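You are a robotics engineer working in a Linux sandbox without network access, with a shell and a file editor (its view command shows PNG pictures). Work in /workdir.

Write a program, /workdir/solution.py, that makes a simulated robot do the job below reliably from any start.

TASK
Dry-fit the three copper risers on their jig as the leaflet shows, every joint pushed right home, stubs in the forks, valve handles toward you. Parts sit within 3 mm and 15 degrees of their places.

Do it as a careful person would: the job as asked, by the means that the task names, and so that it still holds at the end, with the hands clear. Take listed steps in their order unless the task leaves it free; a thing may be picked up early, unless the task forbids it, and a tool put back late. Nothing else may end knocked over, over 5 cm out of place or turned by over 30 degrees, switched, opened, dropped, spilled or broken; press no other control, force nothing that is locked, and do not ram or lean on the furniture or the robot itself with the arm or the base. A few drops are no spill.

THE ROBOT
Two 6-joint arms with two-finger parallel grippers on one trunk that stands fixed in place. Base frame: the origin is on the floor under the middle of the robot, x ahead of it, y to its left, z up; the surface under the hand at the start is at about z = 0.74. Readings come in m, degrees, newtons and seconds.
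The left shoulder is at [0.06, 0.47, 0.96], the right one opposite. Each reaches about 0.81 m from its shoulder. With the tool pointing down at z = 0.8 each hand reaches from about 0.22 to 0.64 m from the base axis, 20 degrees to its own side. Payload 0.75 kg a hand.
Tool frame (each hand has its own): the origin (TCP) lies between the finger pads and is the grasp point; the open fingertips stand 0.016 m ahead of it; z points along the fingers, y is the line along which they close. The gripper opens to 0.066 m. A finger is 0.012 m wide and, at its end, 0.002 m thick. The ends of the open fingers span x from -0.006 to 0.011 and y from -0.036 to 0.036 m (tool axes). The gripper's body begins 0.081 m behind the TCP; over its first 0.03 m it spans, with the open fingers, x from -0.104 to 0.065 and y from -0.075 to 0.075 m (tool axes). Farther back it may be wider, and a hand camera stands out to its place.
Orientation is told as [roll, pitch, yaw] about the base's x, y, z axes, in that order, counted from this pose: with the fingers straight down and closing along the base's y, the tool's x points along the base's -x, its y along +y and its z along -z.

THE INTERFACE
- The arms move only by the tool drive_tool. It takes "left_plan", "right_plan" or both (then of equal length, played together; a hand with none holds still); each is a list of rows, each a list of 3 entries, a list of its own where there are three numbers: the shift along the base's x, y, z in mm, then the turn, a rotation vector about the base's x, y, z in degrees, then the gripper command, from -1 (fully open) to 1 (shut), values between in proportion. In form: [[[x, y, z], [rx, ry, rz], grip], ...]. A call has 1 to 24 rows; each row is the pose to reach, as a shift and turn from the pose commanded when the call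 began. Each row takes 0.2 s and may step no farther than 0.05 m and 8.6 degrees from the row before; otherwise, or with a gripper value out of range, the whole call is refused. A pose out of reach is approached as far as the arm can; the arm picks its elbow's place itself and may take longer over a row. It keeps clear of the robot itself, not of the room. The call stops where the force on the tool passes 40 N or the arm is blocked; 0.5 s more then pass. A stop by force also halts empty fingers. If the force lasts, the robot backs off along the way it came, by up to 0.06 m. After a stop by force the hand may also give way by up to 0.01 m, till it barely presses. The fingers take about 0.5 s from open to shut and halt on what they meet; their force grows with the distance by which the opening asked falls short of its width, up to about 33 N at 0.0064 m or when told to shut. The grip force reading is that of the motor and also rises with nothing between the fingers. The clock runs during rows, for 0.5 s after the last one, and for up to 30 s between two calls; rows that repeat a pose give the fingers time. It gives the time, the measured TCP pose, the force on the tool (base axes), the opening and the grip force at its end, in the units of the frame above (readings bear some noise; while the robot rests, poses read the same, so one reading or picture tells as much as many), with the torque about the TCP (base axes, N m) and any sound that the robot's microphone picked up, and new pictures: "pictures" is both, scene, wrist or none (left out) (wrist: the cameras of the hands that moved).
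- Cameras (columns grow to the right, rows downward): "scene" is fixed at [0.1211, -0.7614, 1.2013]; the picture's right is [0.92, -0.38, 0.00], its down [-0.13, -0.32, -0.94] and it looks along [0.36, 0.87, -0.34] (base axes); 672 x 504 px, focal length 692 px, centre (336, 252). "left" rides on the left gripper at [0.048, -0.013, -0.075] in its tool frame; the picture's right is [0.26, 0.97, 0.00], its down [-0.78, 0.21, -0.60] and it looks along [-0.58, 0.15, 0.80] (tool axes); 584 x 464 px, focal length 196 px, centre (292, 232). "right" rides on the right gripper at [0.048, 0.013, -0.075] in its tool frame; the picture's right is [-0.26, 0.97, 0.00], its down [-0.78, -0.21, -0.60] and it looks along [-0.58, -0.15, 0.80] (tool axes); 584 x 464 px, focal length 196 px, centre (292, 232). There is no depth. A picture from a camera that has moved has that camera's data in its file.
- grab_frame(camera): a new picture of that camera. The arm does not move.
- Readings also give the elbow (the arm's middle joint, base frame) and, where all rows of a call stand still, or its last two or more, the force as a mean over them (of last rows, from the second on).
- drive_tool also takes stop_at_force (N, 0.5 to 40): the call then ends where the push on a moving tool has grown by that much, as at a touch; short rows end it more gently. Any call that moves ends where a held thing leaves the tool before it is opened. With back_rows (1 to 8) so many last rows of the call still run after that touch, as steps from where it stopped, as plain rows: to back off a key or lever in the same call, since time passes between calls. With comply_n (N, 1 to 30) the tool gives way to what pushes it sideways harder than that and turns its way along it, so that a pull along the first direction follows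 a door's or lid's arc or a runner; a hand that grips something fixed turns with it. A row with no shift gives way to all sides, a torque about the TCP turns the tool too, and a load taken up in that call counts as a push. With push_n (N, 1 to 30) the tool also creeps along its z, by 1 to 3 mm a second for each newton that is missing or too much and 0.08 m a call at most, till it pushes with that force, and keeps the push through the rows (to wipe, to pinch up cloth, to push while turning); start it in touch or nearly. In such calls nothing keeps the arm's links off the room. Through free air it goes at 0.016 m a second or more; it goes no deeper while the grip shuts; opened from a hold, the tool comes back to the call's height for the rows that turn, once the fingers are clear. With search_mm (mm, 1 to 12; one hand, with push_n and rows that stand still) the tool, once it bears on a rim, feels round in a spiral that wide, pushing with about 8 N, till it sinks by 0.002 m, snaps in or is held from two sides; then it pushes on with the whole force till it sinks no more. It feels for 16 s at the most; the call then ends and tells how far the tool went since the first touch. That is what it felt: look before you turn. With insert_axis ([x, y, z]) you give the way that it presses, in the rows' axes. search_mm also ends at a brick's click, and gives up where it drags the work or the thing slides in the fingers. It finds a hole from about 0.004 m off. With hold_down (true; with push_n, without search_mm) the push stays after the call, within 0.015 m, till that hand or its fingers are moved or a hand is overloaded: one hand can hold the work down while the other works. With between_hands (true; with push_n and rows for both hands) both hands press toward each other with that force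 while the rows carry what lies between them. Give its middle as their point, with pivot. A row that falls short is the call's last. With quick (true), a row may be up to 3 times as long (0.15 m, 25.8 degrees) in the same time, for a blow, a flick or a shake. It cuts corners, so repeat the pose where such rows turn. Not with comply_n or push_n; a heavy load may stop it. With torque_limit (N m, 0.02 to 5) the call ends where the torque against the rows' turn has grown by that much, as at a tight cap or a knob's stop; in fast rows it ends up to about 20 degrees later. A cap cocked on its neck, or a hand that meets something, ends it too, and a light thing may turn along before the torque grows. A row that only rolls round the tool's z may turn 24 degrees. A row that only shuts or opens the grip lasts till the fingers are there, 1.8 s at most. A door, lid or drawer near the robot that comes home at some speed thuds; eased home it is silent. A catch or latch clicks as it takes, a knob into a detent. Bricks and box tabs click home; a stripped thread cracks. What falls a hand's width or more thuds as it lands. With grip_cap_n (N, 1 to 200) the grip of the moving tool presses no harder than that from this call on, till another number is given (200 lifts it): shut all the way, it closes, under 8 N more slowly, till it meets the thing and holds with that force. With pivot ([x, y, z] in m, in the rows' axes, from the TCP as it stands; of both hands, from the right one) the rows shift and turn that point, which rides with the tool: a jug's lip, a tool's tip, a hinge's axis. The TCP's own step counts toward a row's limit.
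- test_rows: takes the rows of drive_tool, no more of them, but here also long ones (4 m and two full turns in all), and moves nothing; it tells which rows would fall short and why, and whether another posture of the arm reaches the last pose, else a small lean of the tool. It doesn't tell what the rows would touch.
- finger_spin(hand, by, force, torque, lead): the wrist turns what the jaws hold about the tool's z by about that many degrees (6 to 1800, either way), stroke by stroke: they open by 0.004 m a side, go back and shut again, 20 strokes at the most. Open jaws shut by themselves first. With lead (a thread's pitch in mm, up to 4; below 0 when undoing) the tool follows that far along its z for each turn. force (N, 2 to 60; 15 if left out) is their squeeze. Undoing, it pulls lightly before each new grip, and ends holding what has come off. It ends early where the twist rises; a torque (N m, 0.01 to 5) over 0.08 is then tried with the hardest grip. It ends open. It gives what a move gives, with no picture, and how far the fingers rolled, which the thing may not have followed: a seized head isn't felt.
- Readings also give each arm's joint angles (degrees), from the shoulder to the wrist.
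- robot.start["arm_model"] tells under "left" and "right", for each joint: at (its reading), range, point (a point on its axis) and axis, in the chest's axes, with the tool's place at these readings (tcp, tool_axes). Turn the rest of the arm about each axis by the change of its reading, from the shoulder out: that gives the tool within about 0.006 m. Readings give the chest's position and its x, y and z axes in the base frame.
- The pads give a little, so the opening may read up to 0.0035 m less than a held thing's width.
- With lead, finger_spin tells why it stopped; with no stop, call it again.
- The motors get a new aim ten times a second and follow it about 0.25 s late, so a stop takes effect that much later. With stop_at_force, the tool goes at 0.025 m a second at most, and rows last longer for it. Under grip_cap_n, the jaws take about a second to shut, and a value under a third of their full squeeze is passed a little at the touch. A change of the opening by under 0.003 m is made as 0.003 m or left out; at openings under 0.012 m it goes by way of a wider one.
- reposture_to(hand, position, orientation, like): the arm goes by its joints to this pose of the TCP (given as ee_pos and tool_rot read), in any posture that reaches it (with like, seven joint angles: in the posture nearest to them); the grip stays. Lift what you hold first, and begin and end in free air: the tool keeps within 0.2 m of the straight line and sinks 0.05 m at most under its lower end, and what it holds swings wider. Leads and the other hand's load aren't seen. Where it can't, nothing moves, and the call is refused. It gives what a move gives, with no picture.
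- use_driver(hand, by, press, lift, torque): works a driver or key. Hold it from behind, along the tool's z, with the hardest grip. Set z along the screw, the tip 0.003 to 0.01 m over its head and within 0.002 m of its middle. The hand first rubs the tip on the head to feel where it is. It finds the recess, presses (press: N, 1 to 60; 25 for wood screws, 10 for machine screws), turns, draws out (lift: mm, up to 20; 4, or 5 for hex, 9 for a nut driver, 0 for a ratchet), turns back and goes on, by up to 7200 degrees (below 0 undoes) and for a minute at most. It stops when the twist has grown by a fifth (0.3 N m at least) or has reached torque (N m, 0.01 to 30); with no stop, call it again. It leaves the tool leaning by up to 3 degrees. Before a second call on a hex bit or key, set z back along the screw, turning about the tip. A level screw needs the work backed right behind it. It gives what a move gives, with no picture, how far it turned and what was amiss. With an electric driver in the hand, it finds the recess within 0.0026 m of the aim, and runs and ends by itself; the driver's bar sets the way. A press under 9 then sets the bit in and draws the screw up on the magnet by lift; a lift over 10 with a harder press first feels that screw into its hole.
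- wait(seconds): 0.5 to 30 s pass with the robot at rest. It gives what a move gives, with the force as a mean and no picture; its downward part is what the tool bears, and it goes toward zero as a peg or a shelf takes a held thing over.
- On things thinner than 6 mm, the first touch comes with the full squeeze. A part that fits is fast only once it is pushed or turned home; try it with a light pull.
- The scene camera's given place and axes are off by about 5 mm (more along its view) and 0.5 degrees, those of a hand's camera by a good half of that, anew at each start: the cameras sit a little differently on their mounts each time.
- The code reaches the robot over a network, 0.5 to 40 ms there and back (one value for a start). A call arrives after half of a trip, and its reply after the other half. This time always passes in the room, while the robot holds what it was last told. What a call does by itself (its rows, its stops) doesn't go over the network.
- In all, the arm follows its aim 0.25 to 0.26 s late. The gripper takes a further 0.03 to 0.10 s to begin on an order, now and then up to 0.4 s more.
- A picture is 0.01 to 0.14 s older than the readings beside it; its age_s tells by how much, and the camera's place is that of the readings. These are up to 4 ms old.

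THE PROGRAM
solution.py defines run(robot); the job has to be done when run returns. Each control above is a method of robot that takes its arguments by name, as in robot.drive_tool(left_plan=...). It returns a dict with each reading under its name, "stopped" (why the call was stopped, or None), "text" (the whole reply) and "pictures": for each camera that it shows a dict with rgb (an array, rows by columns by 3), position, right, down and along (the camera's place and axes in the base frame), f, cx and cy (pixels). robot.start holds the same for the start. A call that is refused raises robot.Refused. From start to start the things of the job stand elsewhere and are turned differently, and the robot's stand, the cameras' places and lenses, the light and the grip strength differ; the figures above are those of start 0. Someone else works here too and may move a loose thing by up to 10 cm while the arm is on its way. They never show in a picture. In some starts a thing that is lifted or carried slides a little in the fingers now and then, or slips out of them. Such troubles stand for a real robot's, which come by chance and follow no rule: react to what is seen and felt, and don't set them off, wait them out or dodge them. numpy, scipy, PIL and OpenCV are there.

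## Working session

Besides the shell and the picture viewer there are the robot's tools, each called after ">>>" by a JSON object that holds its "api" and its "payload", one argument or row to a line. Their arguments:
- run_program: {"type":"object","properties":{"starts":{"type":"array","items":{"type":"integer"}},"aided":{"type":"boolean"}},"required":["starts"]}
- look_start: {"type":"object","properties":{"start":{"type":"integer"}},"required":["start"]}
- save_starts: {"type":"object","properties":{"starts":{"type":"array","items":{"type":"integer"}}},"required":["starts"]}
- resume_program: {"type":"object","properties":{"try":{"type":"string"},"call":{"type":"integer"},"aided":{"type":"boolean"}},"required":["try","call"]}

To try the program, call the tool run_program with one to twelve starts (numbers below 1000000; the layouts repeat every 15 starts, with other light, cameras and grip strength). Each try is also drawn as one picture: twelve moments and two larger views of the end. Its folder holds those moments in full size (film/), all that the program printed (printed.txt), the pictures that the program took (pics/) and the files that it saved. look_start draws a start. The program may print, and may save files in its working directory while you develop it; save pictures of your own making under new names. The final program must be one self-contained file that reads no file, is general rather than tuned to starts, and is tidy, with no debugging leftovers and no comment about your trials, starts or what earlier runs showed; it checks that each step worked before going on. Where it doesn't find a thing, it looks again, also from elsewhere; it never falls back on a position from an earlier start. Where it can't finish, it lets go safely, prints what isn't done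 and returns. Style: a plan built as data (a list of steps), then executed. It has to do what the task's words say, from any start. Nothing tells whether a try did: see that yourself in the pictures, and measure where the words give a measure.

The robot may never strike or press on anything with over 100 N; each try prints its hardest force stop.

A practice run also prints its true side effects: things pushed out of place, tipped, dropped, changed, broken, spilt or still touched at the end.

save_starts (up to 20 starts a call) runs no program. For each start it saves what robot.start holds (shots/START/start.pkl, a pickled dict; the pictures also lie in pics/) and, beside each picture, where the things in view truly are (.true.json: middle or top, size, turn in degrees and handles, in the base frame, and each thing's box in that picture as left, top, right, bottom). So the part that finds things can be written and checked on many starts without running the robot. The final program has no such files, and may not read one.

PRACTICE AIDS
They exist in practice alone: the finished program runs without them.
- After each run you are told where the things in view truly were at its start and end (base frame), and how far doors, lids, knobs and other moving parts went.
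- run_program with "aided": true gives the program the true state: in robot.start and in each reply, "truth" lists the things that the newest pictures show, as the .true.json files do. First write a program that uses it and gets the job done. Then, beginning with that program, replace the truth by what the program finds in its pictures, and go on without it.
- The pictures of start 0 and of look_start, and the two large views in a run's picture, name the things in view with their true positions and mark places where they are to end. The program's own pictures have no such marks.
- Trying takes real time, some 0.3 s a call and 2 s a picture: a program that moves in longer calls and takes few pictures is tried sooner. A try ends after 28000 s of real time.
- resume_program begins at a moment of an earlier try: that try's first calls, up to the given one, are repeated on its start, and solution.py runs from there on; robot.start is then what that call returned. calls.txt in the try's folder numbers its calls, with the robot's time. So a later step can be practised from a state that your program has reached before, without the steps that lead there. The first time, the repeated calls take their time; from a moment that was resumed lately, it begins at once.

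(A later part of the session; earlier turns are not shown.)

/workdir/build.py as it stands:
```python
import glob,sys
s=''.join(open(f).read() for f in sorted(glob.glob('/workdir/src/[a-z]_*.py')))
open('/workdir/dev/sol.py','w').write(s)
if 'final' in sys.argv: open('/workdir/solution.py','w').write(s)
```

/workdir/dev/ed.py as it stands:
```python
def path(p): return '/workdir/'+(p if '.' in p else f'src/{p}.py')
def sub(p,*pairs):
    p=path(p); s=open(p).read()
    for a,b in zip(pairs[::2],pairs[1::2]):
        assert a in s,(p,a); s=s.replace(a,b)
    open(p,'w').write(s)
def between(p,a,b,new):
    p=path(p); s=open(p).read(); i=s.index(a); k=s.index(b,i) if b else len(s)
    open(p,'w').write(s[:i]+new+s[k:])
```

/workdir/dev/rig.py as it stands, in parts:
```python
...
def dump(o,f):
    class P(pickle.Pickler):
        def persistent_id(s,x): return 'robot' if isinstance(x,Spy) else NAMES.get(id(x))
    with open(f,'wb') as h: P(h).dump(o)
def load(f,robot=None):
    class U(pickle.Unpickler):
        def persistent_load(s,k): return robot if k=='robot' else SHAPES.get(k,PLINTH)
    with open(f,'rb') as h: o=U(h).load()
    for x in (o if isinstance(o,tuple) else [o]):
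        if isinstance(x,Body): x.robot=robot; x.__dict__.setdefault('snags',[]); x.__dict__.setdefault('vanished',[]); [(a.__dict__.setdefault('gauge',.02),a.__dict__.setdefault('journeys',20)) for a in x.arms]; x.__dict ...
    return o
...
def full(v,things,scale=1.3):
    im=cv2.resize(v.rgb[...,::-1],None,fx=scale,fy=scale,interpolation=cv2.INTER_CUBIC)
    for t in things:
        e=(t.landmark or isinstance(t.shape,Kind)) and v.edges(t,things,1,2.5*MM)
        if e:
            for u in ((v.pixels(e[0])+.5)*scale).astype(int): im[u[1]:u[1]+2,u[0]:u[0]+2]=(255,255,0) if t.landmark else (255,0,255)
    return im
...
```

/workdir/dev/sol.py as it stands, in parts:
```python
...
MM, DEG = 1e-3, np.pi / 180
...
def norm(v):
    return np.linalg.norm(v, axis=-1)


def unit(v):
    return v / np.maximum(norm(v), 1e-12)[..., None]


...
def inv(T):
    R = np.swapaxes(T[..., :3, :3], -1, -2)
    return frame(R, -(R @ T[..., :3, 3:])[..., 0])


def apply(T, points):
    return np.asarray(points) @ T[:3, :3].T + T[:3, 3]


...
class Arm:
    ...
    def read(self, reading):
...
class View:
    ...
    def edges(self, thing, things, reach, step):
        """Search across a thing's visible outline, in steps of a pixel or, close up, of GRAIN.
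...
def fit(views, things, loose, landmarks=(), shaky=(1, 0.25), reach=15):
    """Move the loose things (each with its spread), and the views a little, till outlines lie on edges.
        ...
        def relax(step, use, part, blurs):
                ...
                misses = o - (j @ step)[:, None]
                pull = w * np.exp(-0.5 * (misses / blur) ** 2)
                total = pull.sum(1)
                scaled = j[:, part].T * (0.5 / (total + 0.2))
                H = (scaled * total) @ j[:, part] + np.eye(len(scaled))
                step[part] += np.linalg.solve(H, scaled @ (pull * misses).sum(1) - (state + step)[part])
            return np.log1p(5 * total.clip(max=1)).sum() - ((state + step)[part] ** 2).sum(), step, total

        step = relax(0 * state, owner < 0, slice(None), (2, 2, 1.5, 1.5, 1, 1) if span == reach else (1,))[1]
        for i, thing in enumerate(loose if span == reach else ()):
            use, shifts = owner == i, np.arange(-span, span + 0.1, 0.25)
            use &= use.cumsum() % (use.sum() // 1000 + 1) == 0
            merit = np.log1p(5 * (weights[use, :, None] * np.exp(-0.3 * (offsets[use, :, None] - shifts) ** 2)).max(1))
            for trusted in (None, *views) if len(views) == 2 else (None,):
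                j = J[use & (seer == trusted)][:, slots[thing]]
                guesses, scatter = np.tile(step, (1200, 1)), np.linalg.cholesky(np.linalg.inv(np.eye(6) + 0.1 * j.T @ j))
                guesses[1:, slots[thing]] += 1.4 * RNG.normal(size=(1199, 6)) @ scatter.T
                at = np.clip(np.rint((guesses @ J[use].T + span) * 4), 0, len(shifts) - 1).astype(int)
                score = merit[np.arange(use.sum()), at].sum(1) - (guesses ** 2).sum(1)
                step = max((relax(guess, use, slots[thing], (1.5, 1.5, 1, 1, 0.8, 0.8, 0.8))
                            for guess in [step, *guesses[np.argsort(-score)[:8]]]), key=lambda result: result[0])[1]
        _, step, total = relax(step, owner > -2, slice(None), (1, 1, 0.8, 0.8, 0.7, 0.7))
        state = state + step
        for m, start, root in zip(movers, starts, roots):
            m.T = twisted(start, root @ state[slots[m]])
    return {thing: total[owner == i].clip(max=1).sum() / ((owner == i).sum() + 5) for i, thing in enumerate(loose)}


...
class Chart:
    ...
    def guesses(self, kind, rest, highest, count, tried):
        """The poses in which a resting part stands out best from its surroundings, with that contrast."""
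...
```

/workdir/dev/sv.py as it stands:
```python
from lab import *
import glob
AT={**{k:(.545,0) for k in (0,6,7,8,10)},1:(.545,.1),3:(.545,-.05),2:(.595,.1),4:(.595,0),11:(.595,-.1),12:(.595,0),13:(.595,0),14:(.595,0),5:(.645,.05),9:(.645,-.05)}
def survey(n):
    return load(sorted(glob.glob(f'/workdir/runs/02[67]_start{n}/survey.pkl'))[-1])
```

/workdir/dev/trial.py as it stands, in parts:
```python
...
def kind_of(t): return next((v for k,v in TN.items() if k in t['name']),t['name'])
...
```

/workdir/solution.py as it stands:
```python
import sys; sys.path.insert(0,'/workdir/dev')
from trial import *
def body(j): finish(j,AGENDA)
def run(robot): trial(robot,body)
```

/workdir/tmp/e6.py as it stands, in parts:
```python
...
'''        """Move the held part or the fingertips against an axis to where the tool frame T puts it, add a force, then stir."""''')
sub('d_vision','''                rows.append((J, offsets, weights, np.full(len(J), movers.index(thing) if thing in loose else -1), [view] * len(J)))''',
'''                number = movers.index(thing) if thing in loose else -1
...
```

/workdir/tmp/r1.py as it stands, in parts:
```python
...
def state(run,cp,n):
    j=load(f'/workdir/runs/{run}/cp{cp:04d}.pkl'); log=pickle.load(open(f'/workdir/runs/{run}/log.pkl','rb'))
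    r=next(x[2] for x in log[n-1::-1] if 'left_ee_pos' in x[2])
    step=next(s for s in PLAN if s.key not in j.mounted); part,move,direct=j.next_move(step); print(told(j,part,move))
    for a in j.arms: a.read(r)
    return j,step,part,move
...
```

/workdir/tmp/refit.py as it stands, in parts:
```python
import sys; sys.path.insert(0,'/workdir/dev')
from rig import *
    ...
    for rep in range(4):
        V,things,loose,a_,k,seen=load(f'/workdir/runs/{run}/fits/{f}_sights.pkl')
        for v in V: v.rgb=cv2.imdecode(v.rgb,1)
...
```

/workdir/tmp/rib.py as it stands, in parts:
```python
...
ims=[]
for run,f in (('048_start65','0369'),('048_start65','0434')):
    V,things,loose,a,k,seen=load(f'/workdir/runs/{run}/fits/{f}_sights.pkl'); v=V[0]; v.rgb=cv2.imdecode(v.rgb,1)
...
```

View /workdir/tmp/m.png

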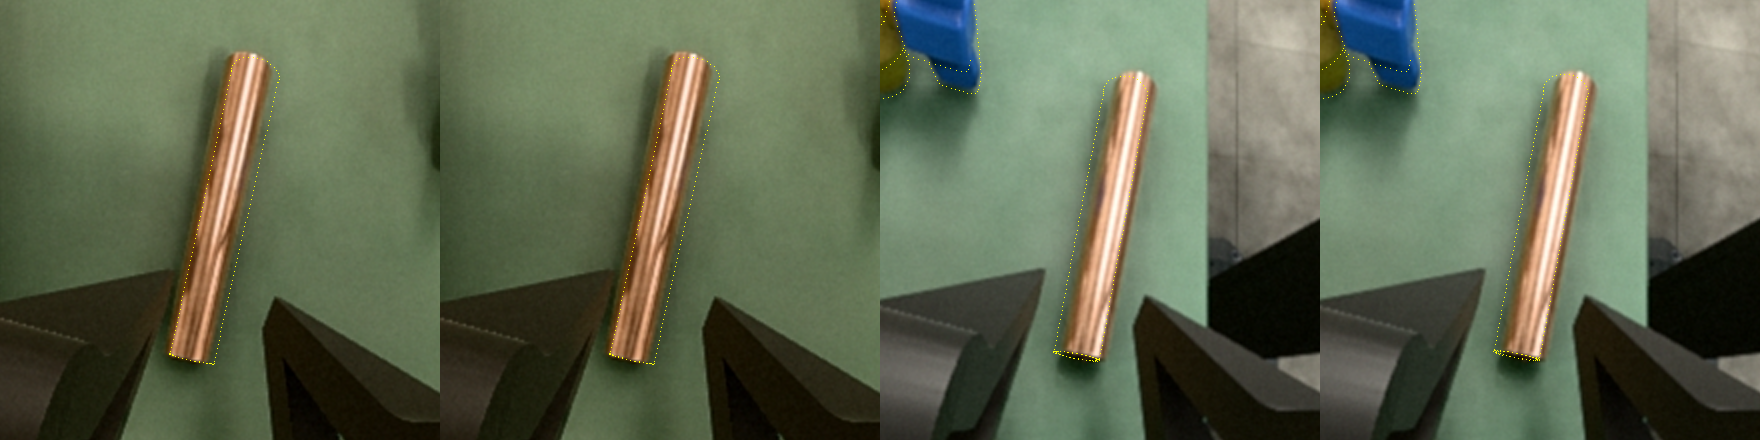

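```bash
cd /workdir && cat > tmp/d2.py <<'E'
import sys; sys.path.insert(0,'/workdir/dev')
from rig import *
for run,f in (('048_start65','0448'),('048_start69','0469')):
    V,things,loose,a_,k,seen=load(f'/workdir/runs/{run}/fits/{f}_sights.pkl')
    v=V[0]; v.rgb=cv2.imdecode(v.rgb,1); p=next(iter(loose)); T0=p.T
    print(k,loose[p].round(4)); print(p.T.round(3))
    pts,gain,off,w=v.edges(p,things,15,1.5*MM); print(len(pts),norm(gain).mean())
    side=unit(np.cross(p.T[:3,2],Z))
    for s in np.arange(-7,7.1,1):
        pred=gain@(side*s*MM); tot=(w*np.exp(-.5*((off-pred[:,None])/.8)**2)).sum(1); print(s,round(tot.clip(max=1).mean(),2),end=' | ')
    print()
    for i in range(0,len(pts),len(pts)//14): print((apply(inv(p.T),pts[i])/MM).round(1),(gain[i]@side*MM).round(2),[(round(o,1),round(x,2)) for o,x in zip(off[i].tolist(),w[i].tolist()) if x>.3])
E
OMP_NUM_THREADS=1 python3 tmp/d2.py | cut -c1-220
```

```text
{'shaky': (0.01, 0.01)} [[ 0.    0.    0.    0.   -0.    0.  ]
 [ 0.    0.    0.    0.    0.   -0.  ]
 [ 0.    0.    0.   -0.    0.    0.  ]
 [ 0.    0.    0.    0.01  0.    0.  ]
 [ 0.    0.    0.    0.    0.01  0.  ]
 [ 0.    0.    0.    0.    0.    0.1 ]]
[[ 0.   -0.99  0.17  0.48]
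 [ 0.    0.17  0.99  0.03]
 [-1.   -0.    0.    0.75]
 [ 0.    0.    0.    1.  ]]
178 1518.9369497040836
-7.0 0.31 | -6.0 0.33 | -5.0 0.3 | -4.0 0.34 | -3.0 0.25 | -2.0 0.24 | -1.0 0.37 | 0.0 0.27 | 1.0 0.26 | 2.0 0.23 | 3.0 0.56 | 4.0 0.34 | 5.0 0.14 | 6.0 0.45 | 7.0 0.35 | 
[ 0.4 -7.7  0.8] -1.54 [(-12.9, 0.43), (-4.4, 0.92), (-1.4, 0.9), (2.5, 0.33), (6.4, 0.95), (9.4, 0.93), (11.7, 0.56), (14.1, 0.92)]
[ 0.4 -7.7 18.8] -1.52 [(-11.9, 0.48), (-3.9, 0.93), (1.3, 0.91), (6.5, 0.96), (9.3, 0.89), (11.7, 0.91), (14.0, 0.98)]
[ 0.4 -7.7 36.9] -1.5 [(-4.4, 0.92), (-1.7, 0.85), (-0.3, 0.66), (1.7, 0.92), (4.7, 0.34), (6.6, 0.95), (9.3, 0.93), (11.5, 0.66), (14.0, 0.89)]
[ 0.4 -7.7 55. ] -1.48 [(-9.8, 0.36), (-4.0, 0.94), (-0.6, 0.79), (1.9, 0.89), (4.4, 0.71), (6.7, 0.92), (9.2, 0.89), (11.9, 0.59), (14.4, 0.94)]
[ 0.4 -7.7 73.1] -1.46 [(-13.2, 0.72), (-8.3, 0.86), (-3.9, 0.92), (-2.0, 0.9), (1.9, 0.88), (4.7, 0.73), (6.8, 0.37), (10.9, 0.93), (13.8, 0.95)]
[ 0.4 -7.7 91.2] -1.44 [(-15.1, 0.76), (-12.9, 0.81), (-10.9, 0.89), (-4.8, 0.95), (-1.8, 0.95), (0.7, 0.66), (2.5, 0.54), (4.7, 0.84), (6.6, 0.44), (10.3, 0.92), (13.7, 0.94)]
[-1.3  7.6 14.3] -1.49 [(-14.1, 0.89), (-11.8, 0.88), (-9.4, 0.97), (-5.8, 0.91)]
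[-1.3  7.6 32.4] -1.47 [(-13.9, 0.9), (-11.7, 0.8), (-9.2, 0.94), (-5.4, 0.85)]
[-1.3  7.6 50.5] -1.45 [(-13.8, 0.9), (-10.1, 0.93), (-5.5, 0.92)]
[-1.3  7.6 68.6] -1.44 [(-11.8, 0.9), (-8.5, 0.93), (-4.8, 0.89)]
[-1.3  7.6 86.7] -1.42 [(-14.0, 0.52), (-12.0, 0.93), (-8.8, 0.92), (-4.8, 0.94)]
[-7.2  3.3 -0. ] 0.5 [(1.1, 0.86), (4.3, 0.61), (9.8, 0.59), (10.9, 0.62)]
[ 2.2 -7.6 -0. ] -1.37 [(-14.3, 0.45), (-4.7, 0.92), (-1.5, 0.89), (2.5, 0.33), (6.7, 0.94), (9.7, 0.92), (12.5, 0.39), (14.9, 0.86)]
[-6.9 -4.  95. ] 0.07 [(-13.9, 0.33), (-1.0, 0.96), (5.5, 0.56)]
[-6.2  3.3 95. ] -0.08 [(-9.5, 0.32), (-1.5, 0.9)]
{'shaky': (0.01, 0.01)} [[ 0.    0.    0.    0.    0.    0.  ]
 [ 0.    0.    0.   -0.   -0.   -0.  ]
 [ 0.    0.    0.   -0.    0.    0.  ]
 [ 0.    0.    0.    0.01  0.    0.  ]
 [ 0.    0.    0.    0.    0.01  0.  ]
 [ 0.    0.    0.    0.    0.    0.1 ]]
[[-0.   -0.98  0.18  0.37]
 [-0.    0.18  0.98  0.03]
 [-1.   -0.   -0.    0.75]
 [ 0.    0.    0.    1.  ]]
207 1486.7601091601844
-7.0 0.2 | -6.0 0.49 | -5.0 0.39 | -4.0 0.17 | -3.0 0.38 | -2.0 0.28 | -1.0 0.23 | 0.0 0.29 | 1.0 0.29 | 2.0 0.31 | 3.0 0.27 | 4.0 0.13 | 5.0 0.2 | 6.0 0.32 | 7.0 0.23 | 
[ 0.5 -7.7  0.8] -1.42 [(8.8, 0.87), (13.1, 0.83)]
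[ 0.5 -7.7 21.9] -1.44 [(2.9, 0.37), (8.7, 0.84), (11.4, 0.84), (14.7, 0.42)]
[ 0.5 -7.7 43. ] -1.46 [(8.6, 0.81), (13.7, 0.86)]
[ 0.5 -7.7 64.1] -1.47 [(8.7, 0.88), (14.3, 0.85)]
[ 0.5 -7.7 85.2] -1.49 [(-8.5, 0.87), (8.5, 0.91), (13.7, 0.89)]
[-1.4  7.6 11.3] -1.4 [(-13.0, 0.82), (-10.6, 0.75), (-7.9, 0.86), (-3.6, 0.92), (-0.8, 0.9), (3.5, 0.83), (7.8, 0.89)]
[-1.4  7.6 32.4] -1.42 [(-14.2, 0.81), (-9.1, 0.84), (-3.6, 0.9), (-0.7, 0.88), (1.7, 0.45), (4.3, 0.92), (7.5, 0.91)]
[-1.4  7.6 53.5] -1.43 [(-13.7, 0.9), (-8.9, 0.91), (-3.3, 0.9), (-0.8, 0.87), (1.9, 0.39), (4.1, 0.92), (7.5, 0.91)]
[-1.4  7.6 74.6] -1.45 [(-14.4, 0.91), (-10.4, 0.78), (-3.3, 0.84), (-0.5, 0.79), (2.5, 0.74), (4.8, 0.92), (7.6, 0.92)]
[0. 8. 0.] 1.38 [(-7.6, 0.9), (-3.5, 0.76), (1.0, 0.89), (3.7, 0.9), (8.9, 0.77), (13.7, 0.86)]
[-3.6 -7.1  0. ] -1.26 [(9.9, 0.81), (15.0, 0.81)]
[-7.9 -1.1 95. ] -0.03 [(-6.7, 0.49), (-5.1, 0.41), (-4.2, 0.38), (-0.7, 0.95), (4.5, 0.44), (7.3, 0.54), (10.5, 0.7)]
[ 7.5 -2.6 95. ] -0.05 [(3.8, 0.32)]
[-5.3  4.5 95. ] 0.17 [(-1.4, 0.96), (1.9, 0.94), (6.4, 0.69), (11.1, 0.65)]
[ 4.8 -5.1 95. ] -0.17 []
```

```bash
cd /workdir && cat > tmp/d3.py <<'E'
import sys; sys.path.insert(0,'/workdir/dev')
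from rig import *
import inspect
src=inspect.getsource(sol.fit).replace("""                step = max((relax(guess""","""                print('top',np.sort(score)[::-1][:8].round(),[(g[slots[thing]]*(3,3,.8,.5,.5,6)).round(1)[[0,1,5]].tolist() for g in guesses[np.argsort(-score)[:4]]])
                print('relaxed',[(round(r[0]),(r[1][slots[thing]]*(3,3,.8,.5,.5,6)).round(1).tolist()) for r in [relax(guess, use, slots[thing], (1.5, 1.5, 1, 1, 0.8, 0.8, 0.8)) for guess in guesses[np.argsort(-score)[:4]]]])
                step = max((relax(guess""").replace("        state = state + step\n","        state = state + step; print('span',span,(state[:6]*(3,3,.8,.5,.5,6)).round(1),total.clip(max=1).mean())\n")
exec(src,sol.__dict__)
for run,f in (('048_start65','0448'),):
    V,things,loose,a_,k,seen=load(f'/workdir/runs/{run}/fits/{f}_sights.pkl')
    v=V[0]; v.rgb=cv2.imdecode(v.rgb,1); p=next(iter(loose))
    print(sol.fit(V,things,loose,*a_,**k))
E
OMP_NUM_THREADS=1 python3 tmp/d3.py | cut -c1-320
```

```text
top [250. 239. 235. 227. 225. 225. 220. 218.] [[3.3, -2.0, 0.7], [3.4, -2.5, -0.2], [2.7, -0.1, 0.4], [3.6, -1.0, -0.9]]
relaxed [(254, [2.9, -1.5, -0.4, -0.2, 0.0, 0.1]), (254, [2.9, -1.5, -0.4, -0.2, 0.0, 0.1]), (254, [2.9, -1.5, -0.5, -0.1, 0.0, 0.1]), (254, [2.9, -1.5, -0.4, -0.2, 0.0, 0.1])]
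span 15 [ 2.9 -1.5 -0.4 -0.2  0.   0. ] 0.6374272995854526
span 4 [ 0.8 -0.9  0.2 -0.   0.  -0.3] 0.3311323562574714
{<sol.Thing object at 0x7efe3e3c6ff0>: np.float64(0.32203531350314524)}
```

```bash
cd /workdir && cat tmp/v3.py; echo ------; cat tmp/t8.py; echo -----; cat dev/replay.py | head -40; du -sh runs/048_start64/fits; ls runs/048_start64/fits | wc -l; df -h . | tail -1
```

```text
import sys,re; sys.path.insert(0,'/workdir/dev')
from replay import *
O=Chart.outlined
def outlined(c,part,things):
    s=O(c,part,things); C.append((s,copy.copy(part))); return s
Chart.outlined=outlined
G=Chart.guesses

for run in sys.argv[1:]:
    L=open(f'/workdir/runs/{run}/exp.txt').read().split('\n'); a=None
    for l in L:
        if 'RECOVER' in l: a=int(l[1:].split()[0])
        if 'search done' in l and a:
            b=int(l[1:].split()[0]); cps=sorted(int(f[-8:-4]) for f in glob.glob(f'/workdir/runs/{run}/cp*.pkl'))
            j,V,T=views_of(run,b,a+1,b); j0=load(f'/workdir/runs/{run}/cp{max(c for c in cps if c<=a):04d}.pkl')
            new=[p for p in j.loose if all(norm(p.middle-o.middle)>1e-4 for o in j0.loose)]
            j.loose=[p for p in j.loose if p not in new]; C=[]; t=time.process_time()
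            if not j.missing(): continue
            F=find_parts(Chart(V,j.jig.T),j.missing(),j.things(),True)
            def err(p): return min([norm(np.array(t['centre'])-p.middle)/MM for t in T if kind_of(t)==p.name]+[999])
            print(run,a,b,len(V),'views',j.missing(),f'{time.process_time()-t:.0f}s FOUND',[(rel(j,p.middle),round(err(p))) for p in F])
            print('    ',' '.join(f"{s:.2f}{rel(j,p.middle)}{'*' if err(p)<12 else ''}".replace(' ','') for s,p in sorted(C,key=lambda c:-c[0])[:6]),flush=True)
------
import sys; sys.path.insert(0,'/workdir/dev')
from sv import *
ALL=['medium tube']*3+['tee']*2+['elbow']+['long tube']*3+['cap']*3+['short tube']*2+['red valve','blue valve']+['arrester']*2
for n in map(int,sys.argv[1:]):
    j,V,P,T=load(f'/workdir/tmp/sv{n}.pkl'); j.mounted={}; j.places={}; j.loose=[]; j.furnish(j.jig.T,P); t=time.time()
    F=find_parts(Chart(V,j.jig.T),ALL,j.fixtures,False); truth=truth_parts(T); out=[]
    for p in truth: p.T=j.D@p.T
    for p in F:
        near=min(truth,key=lambda q:norm((q.middle-p.middle)[:2])); d=norm(near.middle-p.middle)/MM
        if near.name==p.name and d<12:
            truth.remove(near); a=min(norm(to_rotvec((near.T@L)[:3,:3]@p.T[:3,:3].T)) for L in p.shape.likenesses)/DEG
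            if d>2.5 or (not p.shape.round and a>5): out.append(f'{p.name} off {d:.1f} {a:.0f}')
        else: out.append(f'+{p.name}{(apply(inv(j.jig.T),p.middle)/MM).round().astype(int).tolist()}')
        if not truth: truth=[Thing('',JIG,np.eye(4))]
    print(n,len(F),f'{time.time()-t:.0f}s',out,'missed',[p.name for p in truth if p.name],__import__('resource').getrusage(0).ru_maxrss//1000,flush=True)
    j.parts=F; dump(j,f'/workdir/tmp/w{n}.pkl')
-----
from trial import *
import json
def views_of(run,cp,a,b):
    "job at a checkpoint, and the views taken in calls a..b"
    d=f'/workdir/runs/{run}'; log=pickle.load(open(d+'/log.pkl','rb')); j=load(f'{d}/cp{cp:04d}.pkl'); V=[]
    for arm in j.arms: arm.held=None
    P=sorted(glob.glob(d+'/pics/*.png'))[3:]; P.sort(key=lambda p:int(os.path.basename(p).split('_')[0])); i=-1
    for n in range(1,b+1):
        name,k,r=log[n-1]; i+=name=='grab_frame'
        if 'left_ee_pos' in r and n>a-30:
            for arm in j.arms: arm.read(r)
        if name=='grab_frame' and n>=a:
            c=k['camera']; assert c in P[i]; m=json.load(open(P[i][:-3]+'json')); arm=getattr(j,c)
            m['rgb']=cv2.imread(P[i])[...,::-1].copy(); v=View(m,arm,j.other(arm)); v.n=n; V.append(v)
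    return j,V,next(x[2]['truth'] for x in log[:b][::-1] if x[2].get('truth'))
118M	runs/048_start64/fits
167
/dev/vda        252G   11G   71G  14% /
```

```bash
cd /workdir && cp dev/sol.py tmp/sol_048.py && python3 - <<'E'
import sys; sys.path.insert(0,'/workdir/dev')
from ed import *
sub('d_vision','''        step = relax(0 * state, owner < 0, slice(None), (2, 2, 1.5, 1.5, 1, 1) if span == reach else (1,))[1]''',
'''        step = relax(0 * state, owner < 0, slice(6 * len(loose), None), (2, 2, 1.5, 1.5, 1, 1) if span == reach else (1,))[1]''')
E
python3 build.py; cat > tmp/ev.py <<'E'
import sys; sys.path.insert(0,'/workdir/dev')
from rig import *
import glob,re,ast
from trial import kind_of,_fit
src=open('/workdir/tmp/sol_048.py').read(); node=next(n for n in ast.parse(src).body if getattr(n,'name','')=='fit')
G=dict(sol.__dict__); exec(ast.get_source_segment(src,node),G); FITS={'old':G['fit'],'new':_fit}
R=[]
for run in sys.argv[2:]:
    for f in sorted(glob.glob(f'/workdir/runs/{run}/fits/*')):
        row={'f':run[4:]+':'+os.path.basename(f)[:-4]}
        for name,F in FITS.items():
            V,things,loose,a,k,seen=load(f)
            for v in V: v.rgb=cv2.imdecode(v.rgb,1)
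            jig=next(t for t in things if t.name=='jig').T; p=jig[:3,3]/MM; o=np.array([round((p[0]-545)/50)*50+545,round(p[1]/50)*50,758])
            r=F(V,things,loose,*a,**k); out=[]
            for t in loose:
                est=apply(inv(jig),t.middle)/MM; C=[np.array(s['centre'])*1e3-o for s in seen if kind_of(s)==t.name]
                d=min((est-c for c in C),key=norm,default=np.full(3,99.))
                out.append((t.name,r[t],est,d if norm(d)<12 else np.full(3,np.nan)))
            row[name]=out
        R.append(row)
pickle.dump(R,open(sys.argv[1],'wb'))
E
(OMP_NUM_THREADS=1 python3 tmp/ev.py tmp/evA.pkl 048_start69 048_start73 & OMP_NUM_THREADS=1 python3 tmp/ev.py tmp/evB.pkl 048_start64 048_start65 ; wait)
```

```text
(no output)
```

```bash
cd /workdir && cat > tmp/ev2.py <<'E'
import pickle,numpy as np,sys
np.set_printoptions(precision=1,suppress=True)
R=pickle.load(open('tmp/evA.pkl','rb'))+pickle.load(open('tmp/evB.pkl','rb')); n=np.linalg.norm
for who in('sights','measure','fault'):
    S=[r for r in R if who in r['f']]
    for v in('old','new'):
        for slot in(0,1)[:1+(who!='sights')]:
            e=np.array([n(r[v][slot][3]) for r in S]); s=np.array([r[v][slot][1] for r in S]); e=e[np.isfinite(e)]
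            print(who,v,slot,len(S),'share',np.percentile(s,(5,25,50)).round(2).tolist(),'err',np.percentile(e,(50,75,90,97)).round(2).tolist())
        if who!='sights':
            e=np.array([n(r[v][0][3]-r[v][1][3]) for r in S]); e=e[np.isfinite(e)]; print('    rel',np.percentile(e,(50,75,90,97)).round(2).tolist())
for r in R:
    if any(n(a[2]-b[2])>1.2 for a,b in zip(r['old'],r['new'])): print(r['f'],*[f"{a[0][:6]} {a[1]:.2f}>{b[1]:.2f} {a[3]}>{b[3]}" for a,b in zip(r['old'],r['new']) if n(a[2]-b[2])>1.2])
E
python3 tmp/ev2.py | cut -c1-200 | head -90
```

```text
sights old 0 102 share [0.42, 0.59, 0.69] err [1.56, 2.24, 2.99, 4.0]
sights new 0 102 share [0.55, 0.64, 0.71] err [1.68, 2.23, 3.0, 4.19]
measure old 0 312 share [0.46, 0.6, 0.67] err [0.87, 1.21, 1.59, 3.09]
measure old 1 312 share [0.47, 0.6, 0.69] err [0.88, 1.24, 1.84, 2.57]
    rel [1.08, 1.54, 2.38, 4.23]
measure new 0 312 share [0.53, 0.62, 0.69] err [0.87, 1.13, 1.8, 3.4]
measure new 1 312 share [0.51, 0.64, 0.71] err [0.86, 1.15, 1.58, 2.74]
    rel [0.93, 1.3, 2.27, 3.83]
fault old 0 100 share [0.54, 0.62, 0.68] err [1.26, 2.25, 2.98, 3.26]
fault old 1 100 share [0.38, 0.48, 0.62] err [0.94, 1.46, 2.01, 2.26]
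    rel [1.22, 2.73, 4.21, 4.74]
fault new 0 100 share [0.55, 0.62, 0.69] err [1.29, 2.24, 3.59, 4.11]
fault new 1 100 share [0.46, 0.59, 0.66] err [0.94, 1.26, 1.69, 1.92]
    rel [1.28, 2.43, 3.69, 4.46]
start69:0149_measure medium 0.51>0.73 [ 1.5 -1.5  1. ]>[0.6 0.2 1. ]
start69:0155_measure medium 0.53>0.72 [ 1.2 -1.6  0.7]>[0.4 0.  0.7]
start69:0191_sights medium 0.36>0.69 [-1.9 -0.4  1.7]>[-0.4  1.5  1.9]
start69:0382_measure medium 0.55>0.57 [ 0.  -0.6  0.7]>[-0.1 -2.1  1.2]
start69:0441_measure tee 0.48>0.61 [ 0.8  0.  -1.5]>[ 0.2 -0.4 -0.3]
start69:0469_sights long t 0.35>0.57 [ 1.1 -1.2 -0.2]>[-1.9 -2.3 -0.1]
start69:0494_measure long t 0.42>0.69 [ 0.2 -0.2  1.7]>[0.4 0.3 0.4]
start69:0503_measure tee 0.45>0.64 [-2.4 -0.3  0.1]>[ 0.1 -0.  -0. ]
start69:0516_fault long t 0.55>0.56 [0.1 0.3 0. ]>[ 0.  -0.9  0.7]
start69:0555_measure long t 0.47>0.68 [-0.   0.9  1.8]>[0.2 0.2 0.7]
start69:0588_measure elbow 0.31>0.21 [-9.6 -0.8 -4.6]>[nan nan nan]
start69:0592_measure elbow 0.05>0.28 [nan nan nan]>[nan nan nan]
start69:0598_measure elbow 0.33>0.28 [-7.6  1.7 -6.9]>[-6.   1.1 -6.6]
start69:0604_measure elbow 0.29>0.24 [nan nan nan]>[nan nan nan]
start69:0606_measure elbow 0.25>0.26 [nan nan nan]>[nan nan nan]
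start69:0619_fault long t 0.13>0.18 [nan nan nan]>[nan nan nan]
start69:0627_fault long t 0.13>0.23 [nan nan nan]>[nan nan nan]
start69:0744_measure cap 0.55>0.53 [-0.5  0.8  0.4]>[-0.1  1.4 -1.6]
start69:0751_measure long t 0.61>0.68 [0.  0.5 1. ]>[1.3 0.4 1.2]
start69:0784_measure long t 0.58>0.66 [-1.4 -0.1  0.4]>[ 0.1 -0.   0.4]
start69:0796_fault cap 0.28>0.30 [nan nan nan]>[nan nan nan]
start69:0802_fault long t 0.48>0.62 [2.3 0.2 1.5]>[ 4.7 -0.4  1.5] cap 0.31>0.36 [nan nan nan]>[nan nan nan]
start69:0808_fault tee 0.48>0.55 [ 0.2  0.7 -0.5]>[-0.2  0.3  0.7] long t 0.39>0.70 [1.9 0.3 1.1]>[ 0.2 -0.2  1. ]
start69:0824_measure long t 0.37>0.65 [ 0.8 -0.3  1.1]>[-0.3 -0.6  0.9]
start69:0827_measure long t 0.52>0.60 [5.1 0.  0.3]>[ 6.3 -0.2  0.6]
start69:0830_measure long t 0.57>0.50 [6.6 0.3 0.2]>[10.5 -0.5  0.7]
start69:0834_measure long t 0.67>0.68 [ 8.9 -0.1  1. ]>[10.5  0.   1.1]
start69:1327_sights red va 0.33>0.64 [-2.  -1.2 -0.4]>[-1.6  1.1  0.6]
start73:0083_measure medium 0.61>0.64 [-0.  -0.7 -1.8]>[ 0.4  1.7 -0.5]
start73:0117_measure medium 0.29>0.65 [ 1.3 -2.2 -0.4]>[0.6 0.2 0.8]
start73:0126_measure medium 0.59>0.64 [0.2 1.2 0.3]>[-0.2  2.5  0.4]
start73:0161_sights medium 0.48>0.87 [-2.5 -0.  -0.2]>[-0.2  1.1 -0.1]
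start73:0178_measure medium 0.62>0.67 [-0.1  0.3  0.8]>[-0.9 -2.4  0.4]
start73:0183_measure medium 0.54>0.65 [-0.6 -2.1  0.1]>[-1.6 -5.  -0.2]
start73:0233_measure tee 0.53>0.77 [ 1.7  0.7 -0.2]>[ 0.8 -0.5  1.1]
start73:0236_measure tee 0.58>0.75 [1.3 0.8 0.1]>[ 0.6 -0.3  0.9]
start73:0247_measure medium 0.61>0.64 [0.3 0.4 1.3]>[0.3 0.5 2.9]
start73:0282_sights tee 0.49>0.61 [ 0.8 -0.9  0.3]>[ 0.6 -1.5  1.4]
start73:0292_measure tee 0.42>0.70 [ 0.2 -1.7  1.5]>[ 0.1 -0.7  0.5]
start73:0295_measure tee 0.54>0.73 [ 0.3 -1.7  0.7]>[ 0.4 -0.5  0.4]
start73:0377_sights elbow 0.54>0.72 [ 0.3  0.1 -1.1]>[-0.4  0.2 -2.2]
start73:0394_measure medium 0.72>0.73 [-0.1 -0.4  0.4]>[0.1 0.9 0.4]
start73:0399_measure medium 0.78>0.76 [0.1 0.6 0.4]>[-0.2 -0.8  0.5] elbow 0.59>0.62 [ 0.   0.5 -0.4]>[ 0.5 -0.6 -0.3]
start73:0425_measure tee 0.47>0.64 [-1.5 -0.1  0.8]>[-0.2 -0.3  0.9]
start73:0476_measure tee 0.55>0.68 [-1.7 -0.1  1.1]>[-0.3 -0.4  1.1]
start73:0551_measure cap 0.43>0.47 [-0.2 -0.2 -0.8]>[ 0.4  0.3 -2.7]
start73:0565_measure long t 0.55>0.68 [-1.3 -0.   0.2]>[-3.5 -0.   1.1]
start73:0574_measure long t 0.69>0.77 [-1.4 -0.3  0.1]>[ 0.2 -0.1  0.5]
start73:0641_measure long t 0.68>0.67 [-0.7 -0.5  0.3]>[ 1.4 -0.4  0.3]
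start73:0672_fault cap 0.54>0.68 [1.7 0.3 1.1]>[0.4 0.1 1.5]
start73:0681_fault cap 0.40>0.59 [1.3 0.6 1.2]>[0.1 0.9 0.8]
start73:0698_fault cap 0.40>0.73 [1.8 1.1 0.9]>[ 0.6 -1.   1.4]
start73:0701_fault cap 0.42>0.71 [ 1.7 -0.2  1.3]>[ 0.3 -1.   1.6]
start73:0704_fault long t 0.76>0.75 [-2.5  0.   0.6]>[-3.8 -0.   0.6] cap 0.44>0.73 [1.5 0.9 1.1]>[ 0.5 -0.9  1.5]
start73:0707_fault cap 0.46>0.67 [1.8 0.5 1.1]>[ 0.2 -1.   1.5]
start73:0710_fault long t 0.78>0.79 [-2.4 -0.   0.6]>[-3.6  0.   0.5] cap 0.39>0.68 [1.7 0.8 1. ]>[ 0.5 -0.8  1.3]
start73:0730_fault cap 0.40>0.52 [0.9 0.3 0.9]>[-0.4  0.2  0.9]
start73:0739_fault cap 0.48>0.66 [0.9 0.1 0.7]>[-0.3 -0.3  1. ]
start73:0742_fault cap 0.49>0.69 [ 0.8 -0.3  0.9]>[-0.7 -0.5  1.1]
start73:0745_fault cap 0.45>0.69 [ 0.7 -0.6  1.3]>[-0.8 -0.9  1.3]
start73:0844_measure short  0.49>0.58 [ 1.9 -1.5  0.8]>[ 1.1 -0.4  1. ]
start73:0848_measure short  0.49>0.67 [ 0.7 -1.3  0.8]>[ 0.2 -0.1  1. ]
start73:0853_measure short  0.48>0.66 [ 1.6 -1.7  0.1]>[ 0.3 -0.2  0.1]
start73:0860_measure short  0.60>0.64 [ 0.8 -1.5  0.5]>[ 0.  -0.4  0.5]
start73:0940_measure red va 0.67>0.70 [ 2.1 -1.8  0.8]>[ 0.5 -1.1  1. ]
start73:1022_fault arrest 0.45>0.48 [ 0.7 -0.5  0.1]>[-0.4  0.   0.1]
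start64:0155_measure medium 0.77>0.78 [-0.4  0.5  0.3]>[-0.6 -0.7  0.8]
start64:0159_measure medium 0.77>0.80 [-0.3  4.2  1.7]>[-0.3  1.3  1.3]
start64:0163_measure medium 0.69>0.67 [0.7 2.2 0.6]>[ 0.3  3.7 -1.5]
start64:0175_measure medium 0.58>0.62 [ 1.4  2.9 -0.7]>[ 0.9  4.4 -1.4]
start64:0179_measure medium 0.71>0.73 [ 0.8  1.8 -0.4]>[0.2 0.2 0.4]
start64:0183_measure medium 0.74>0.76 [ 0.1  1.6 -1.1]>[ 0.6  3.1 -1.5]
start64:0197_measure medium 0.63>0.77 [-0.4  1.1 -1.2]>[-0.7 -0.2 -1.4]
start64:0218_measure medium 0.48>0.79 [1.8 1.1 2.8]>[ 2.1 -0.1 -0.2]
start64:0226_measure medium 0.76>0.81 [1.4 0.3 0.3]>[ 0.3 -0.3  0.3]
start64:0338_measure medium 0.71>0.74 [ 0.4  0.6 -0.2]>[ 0.4 -0.7  0.5]
```

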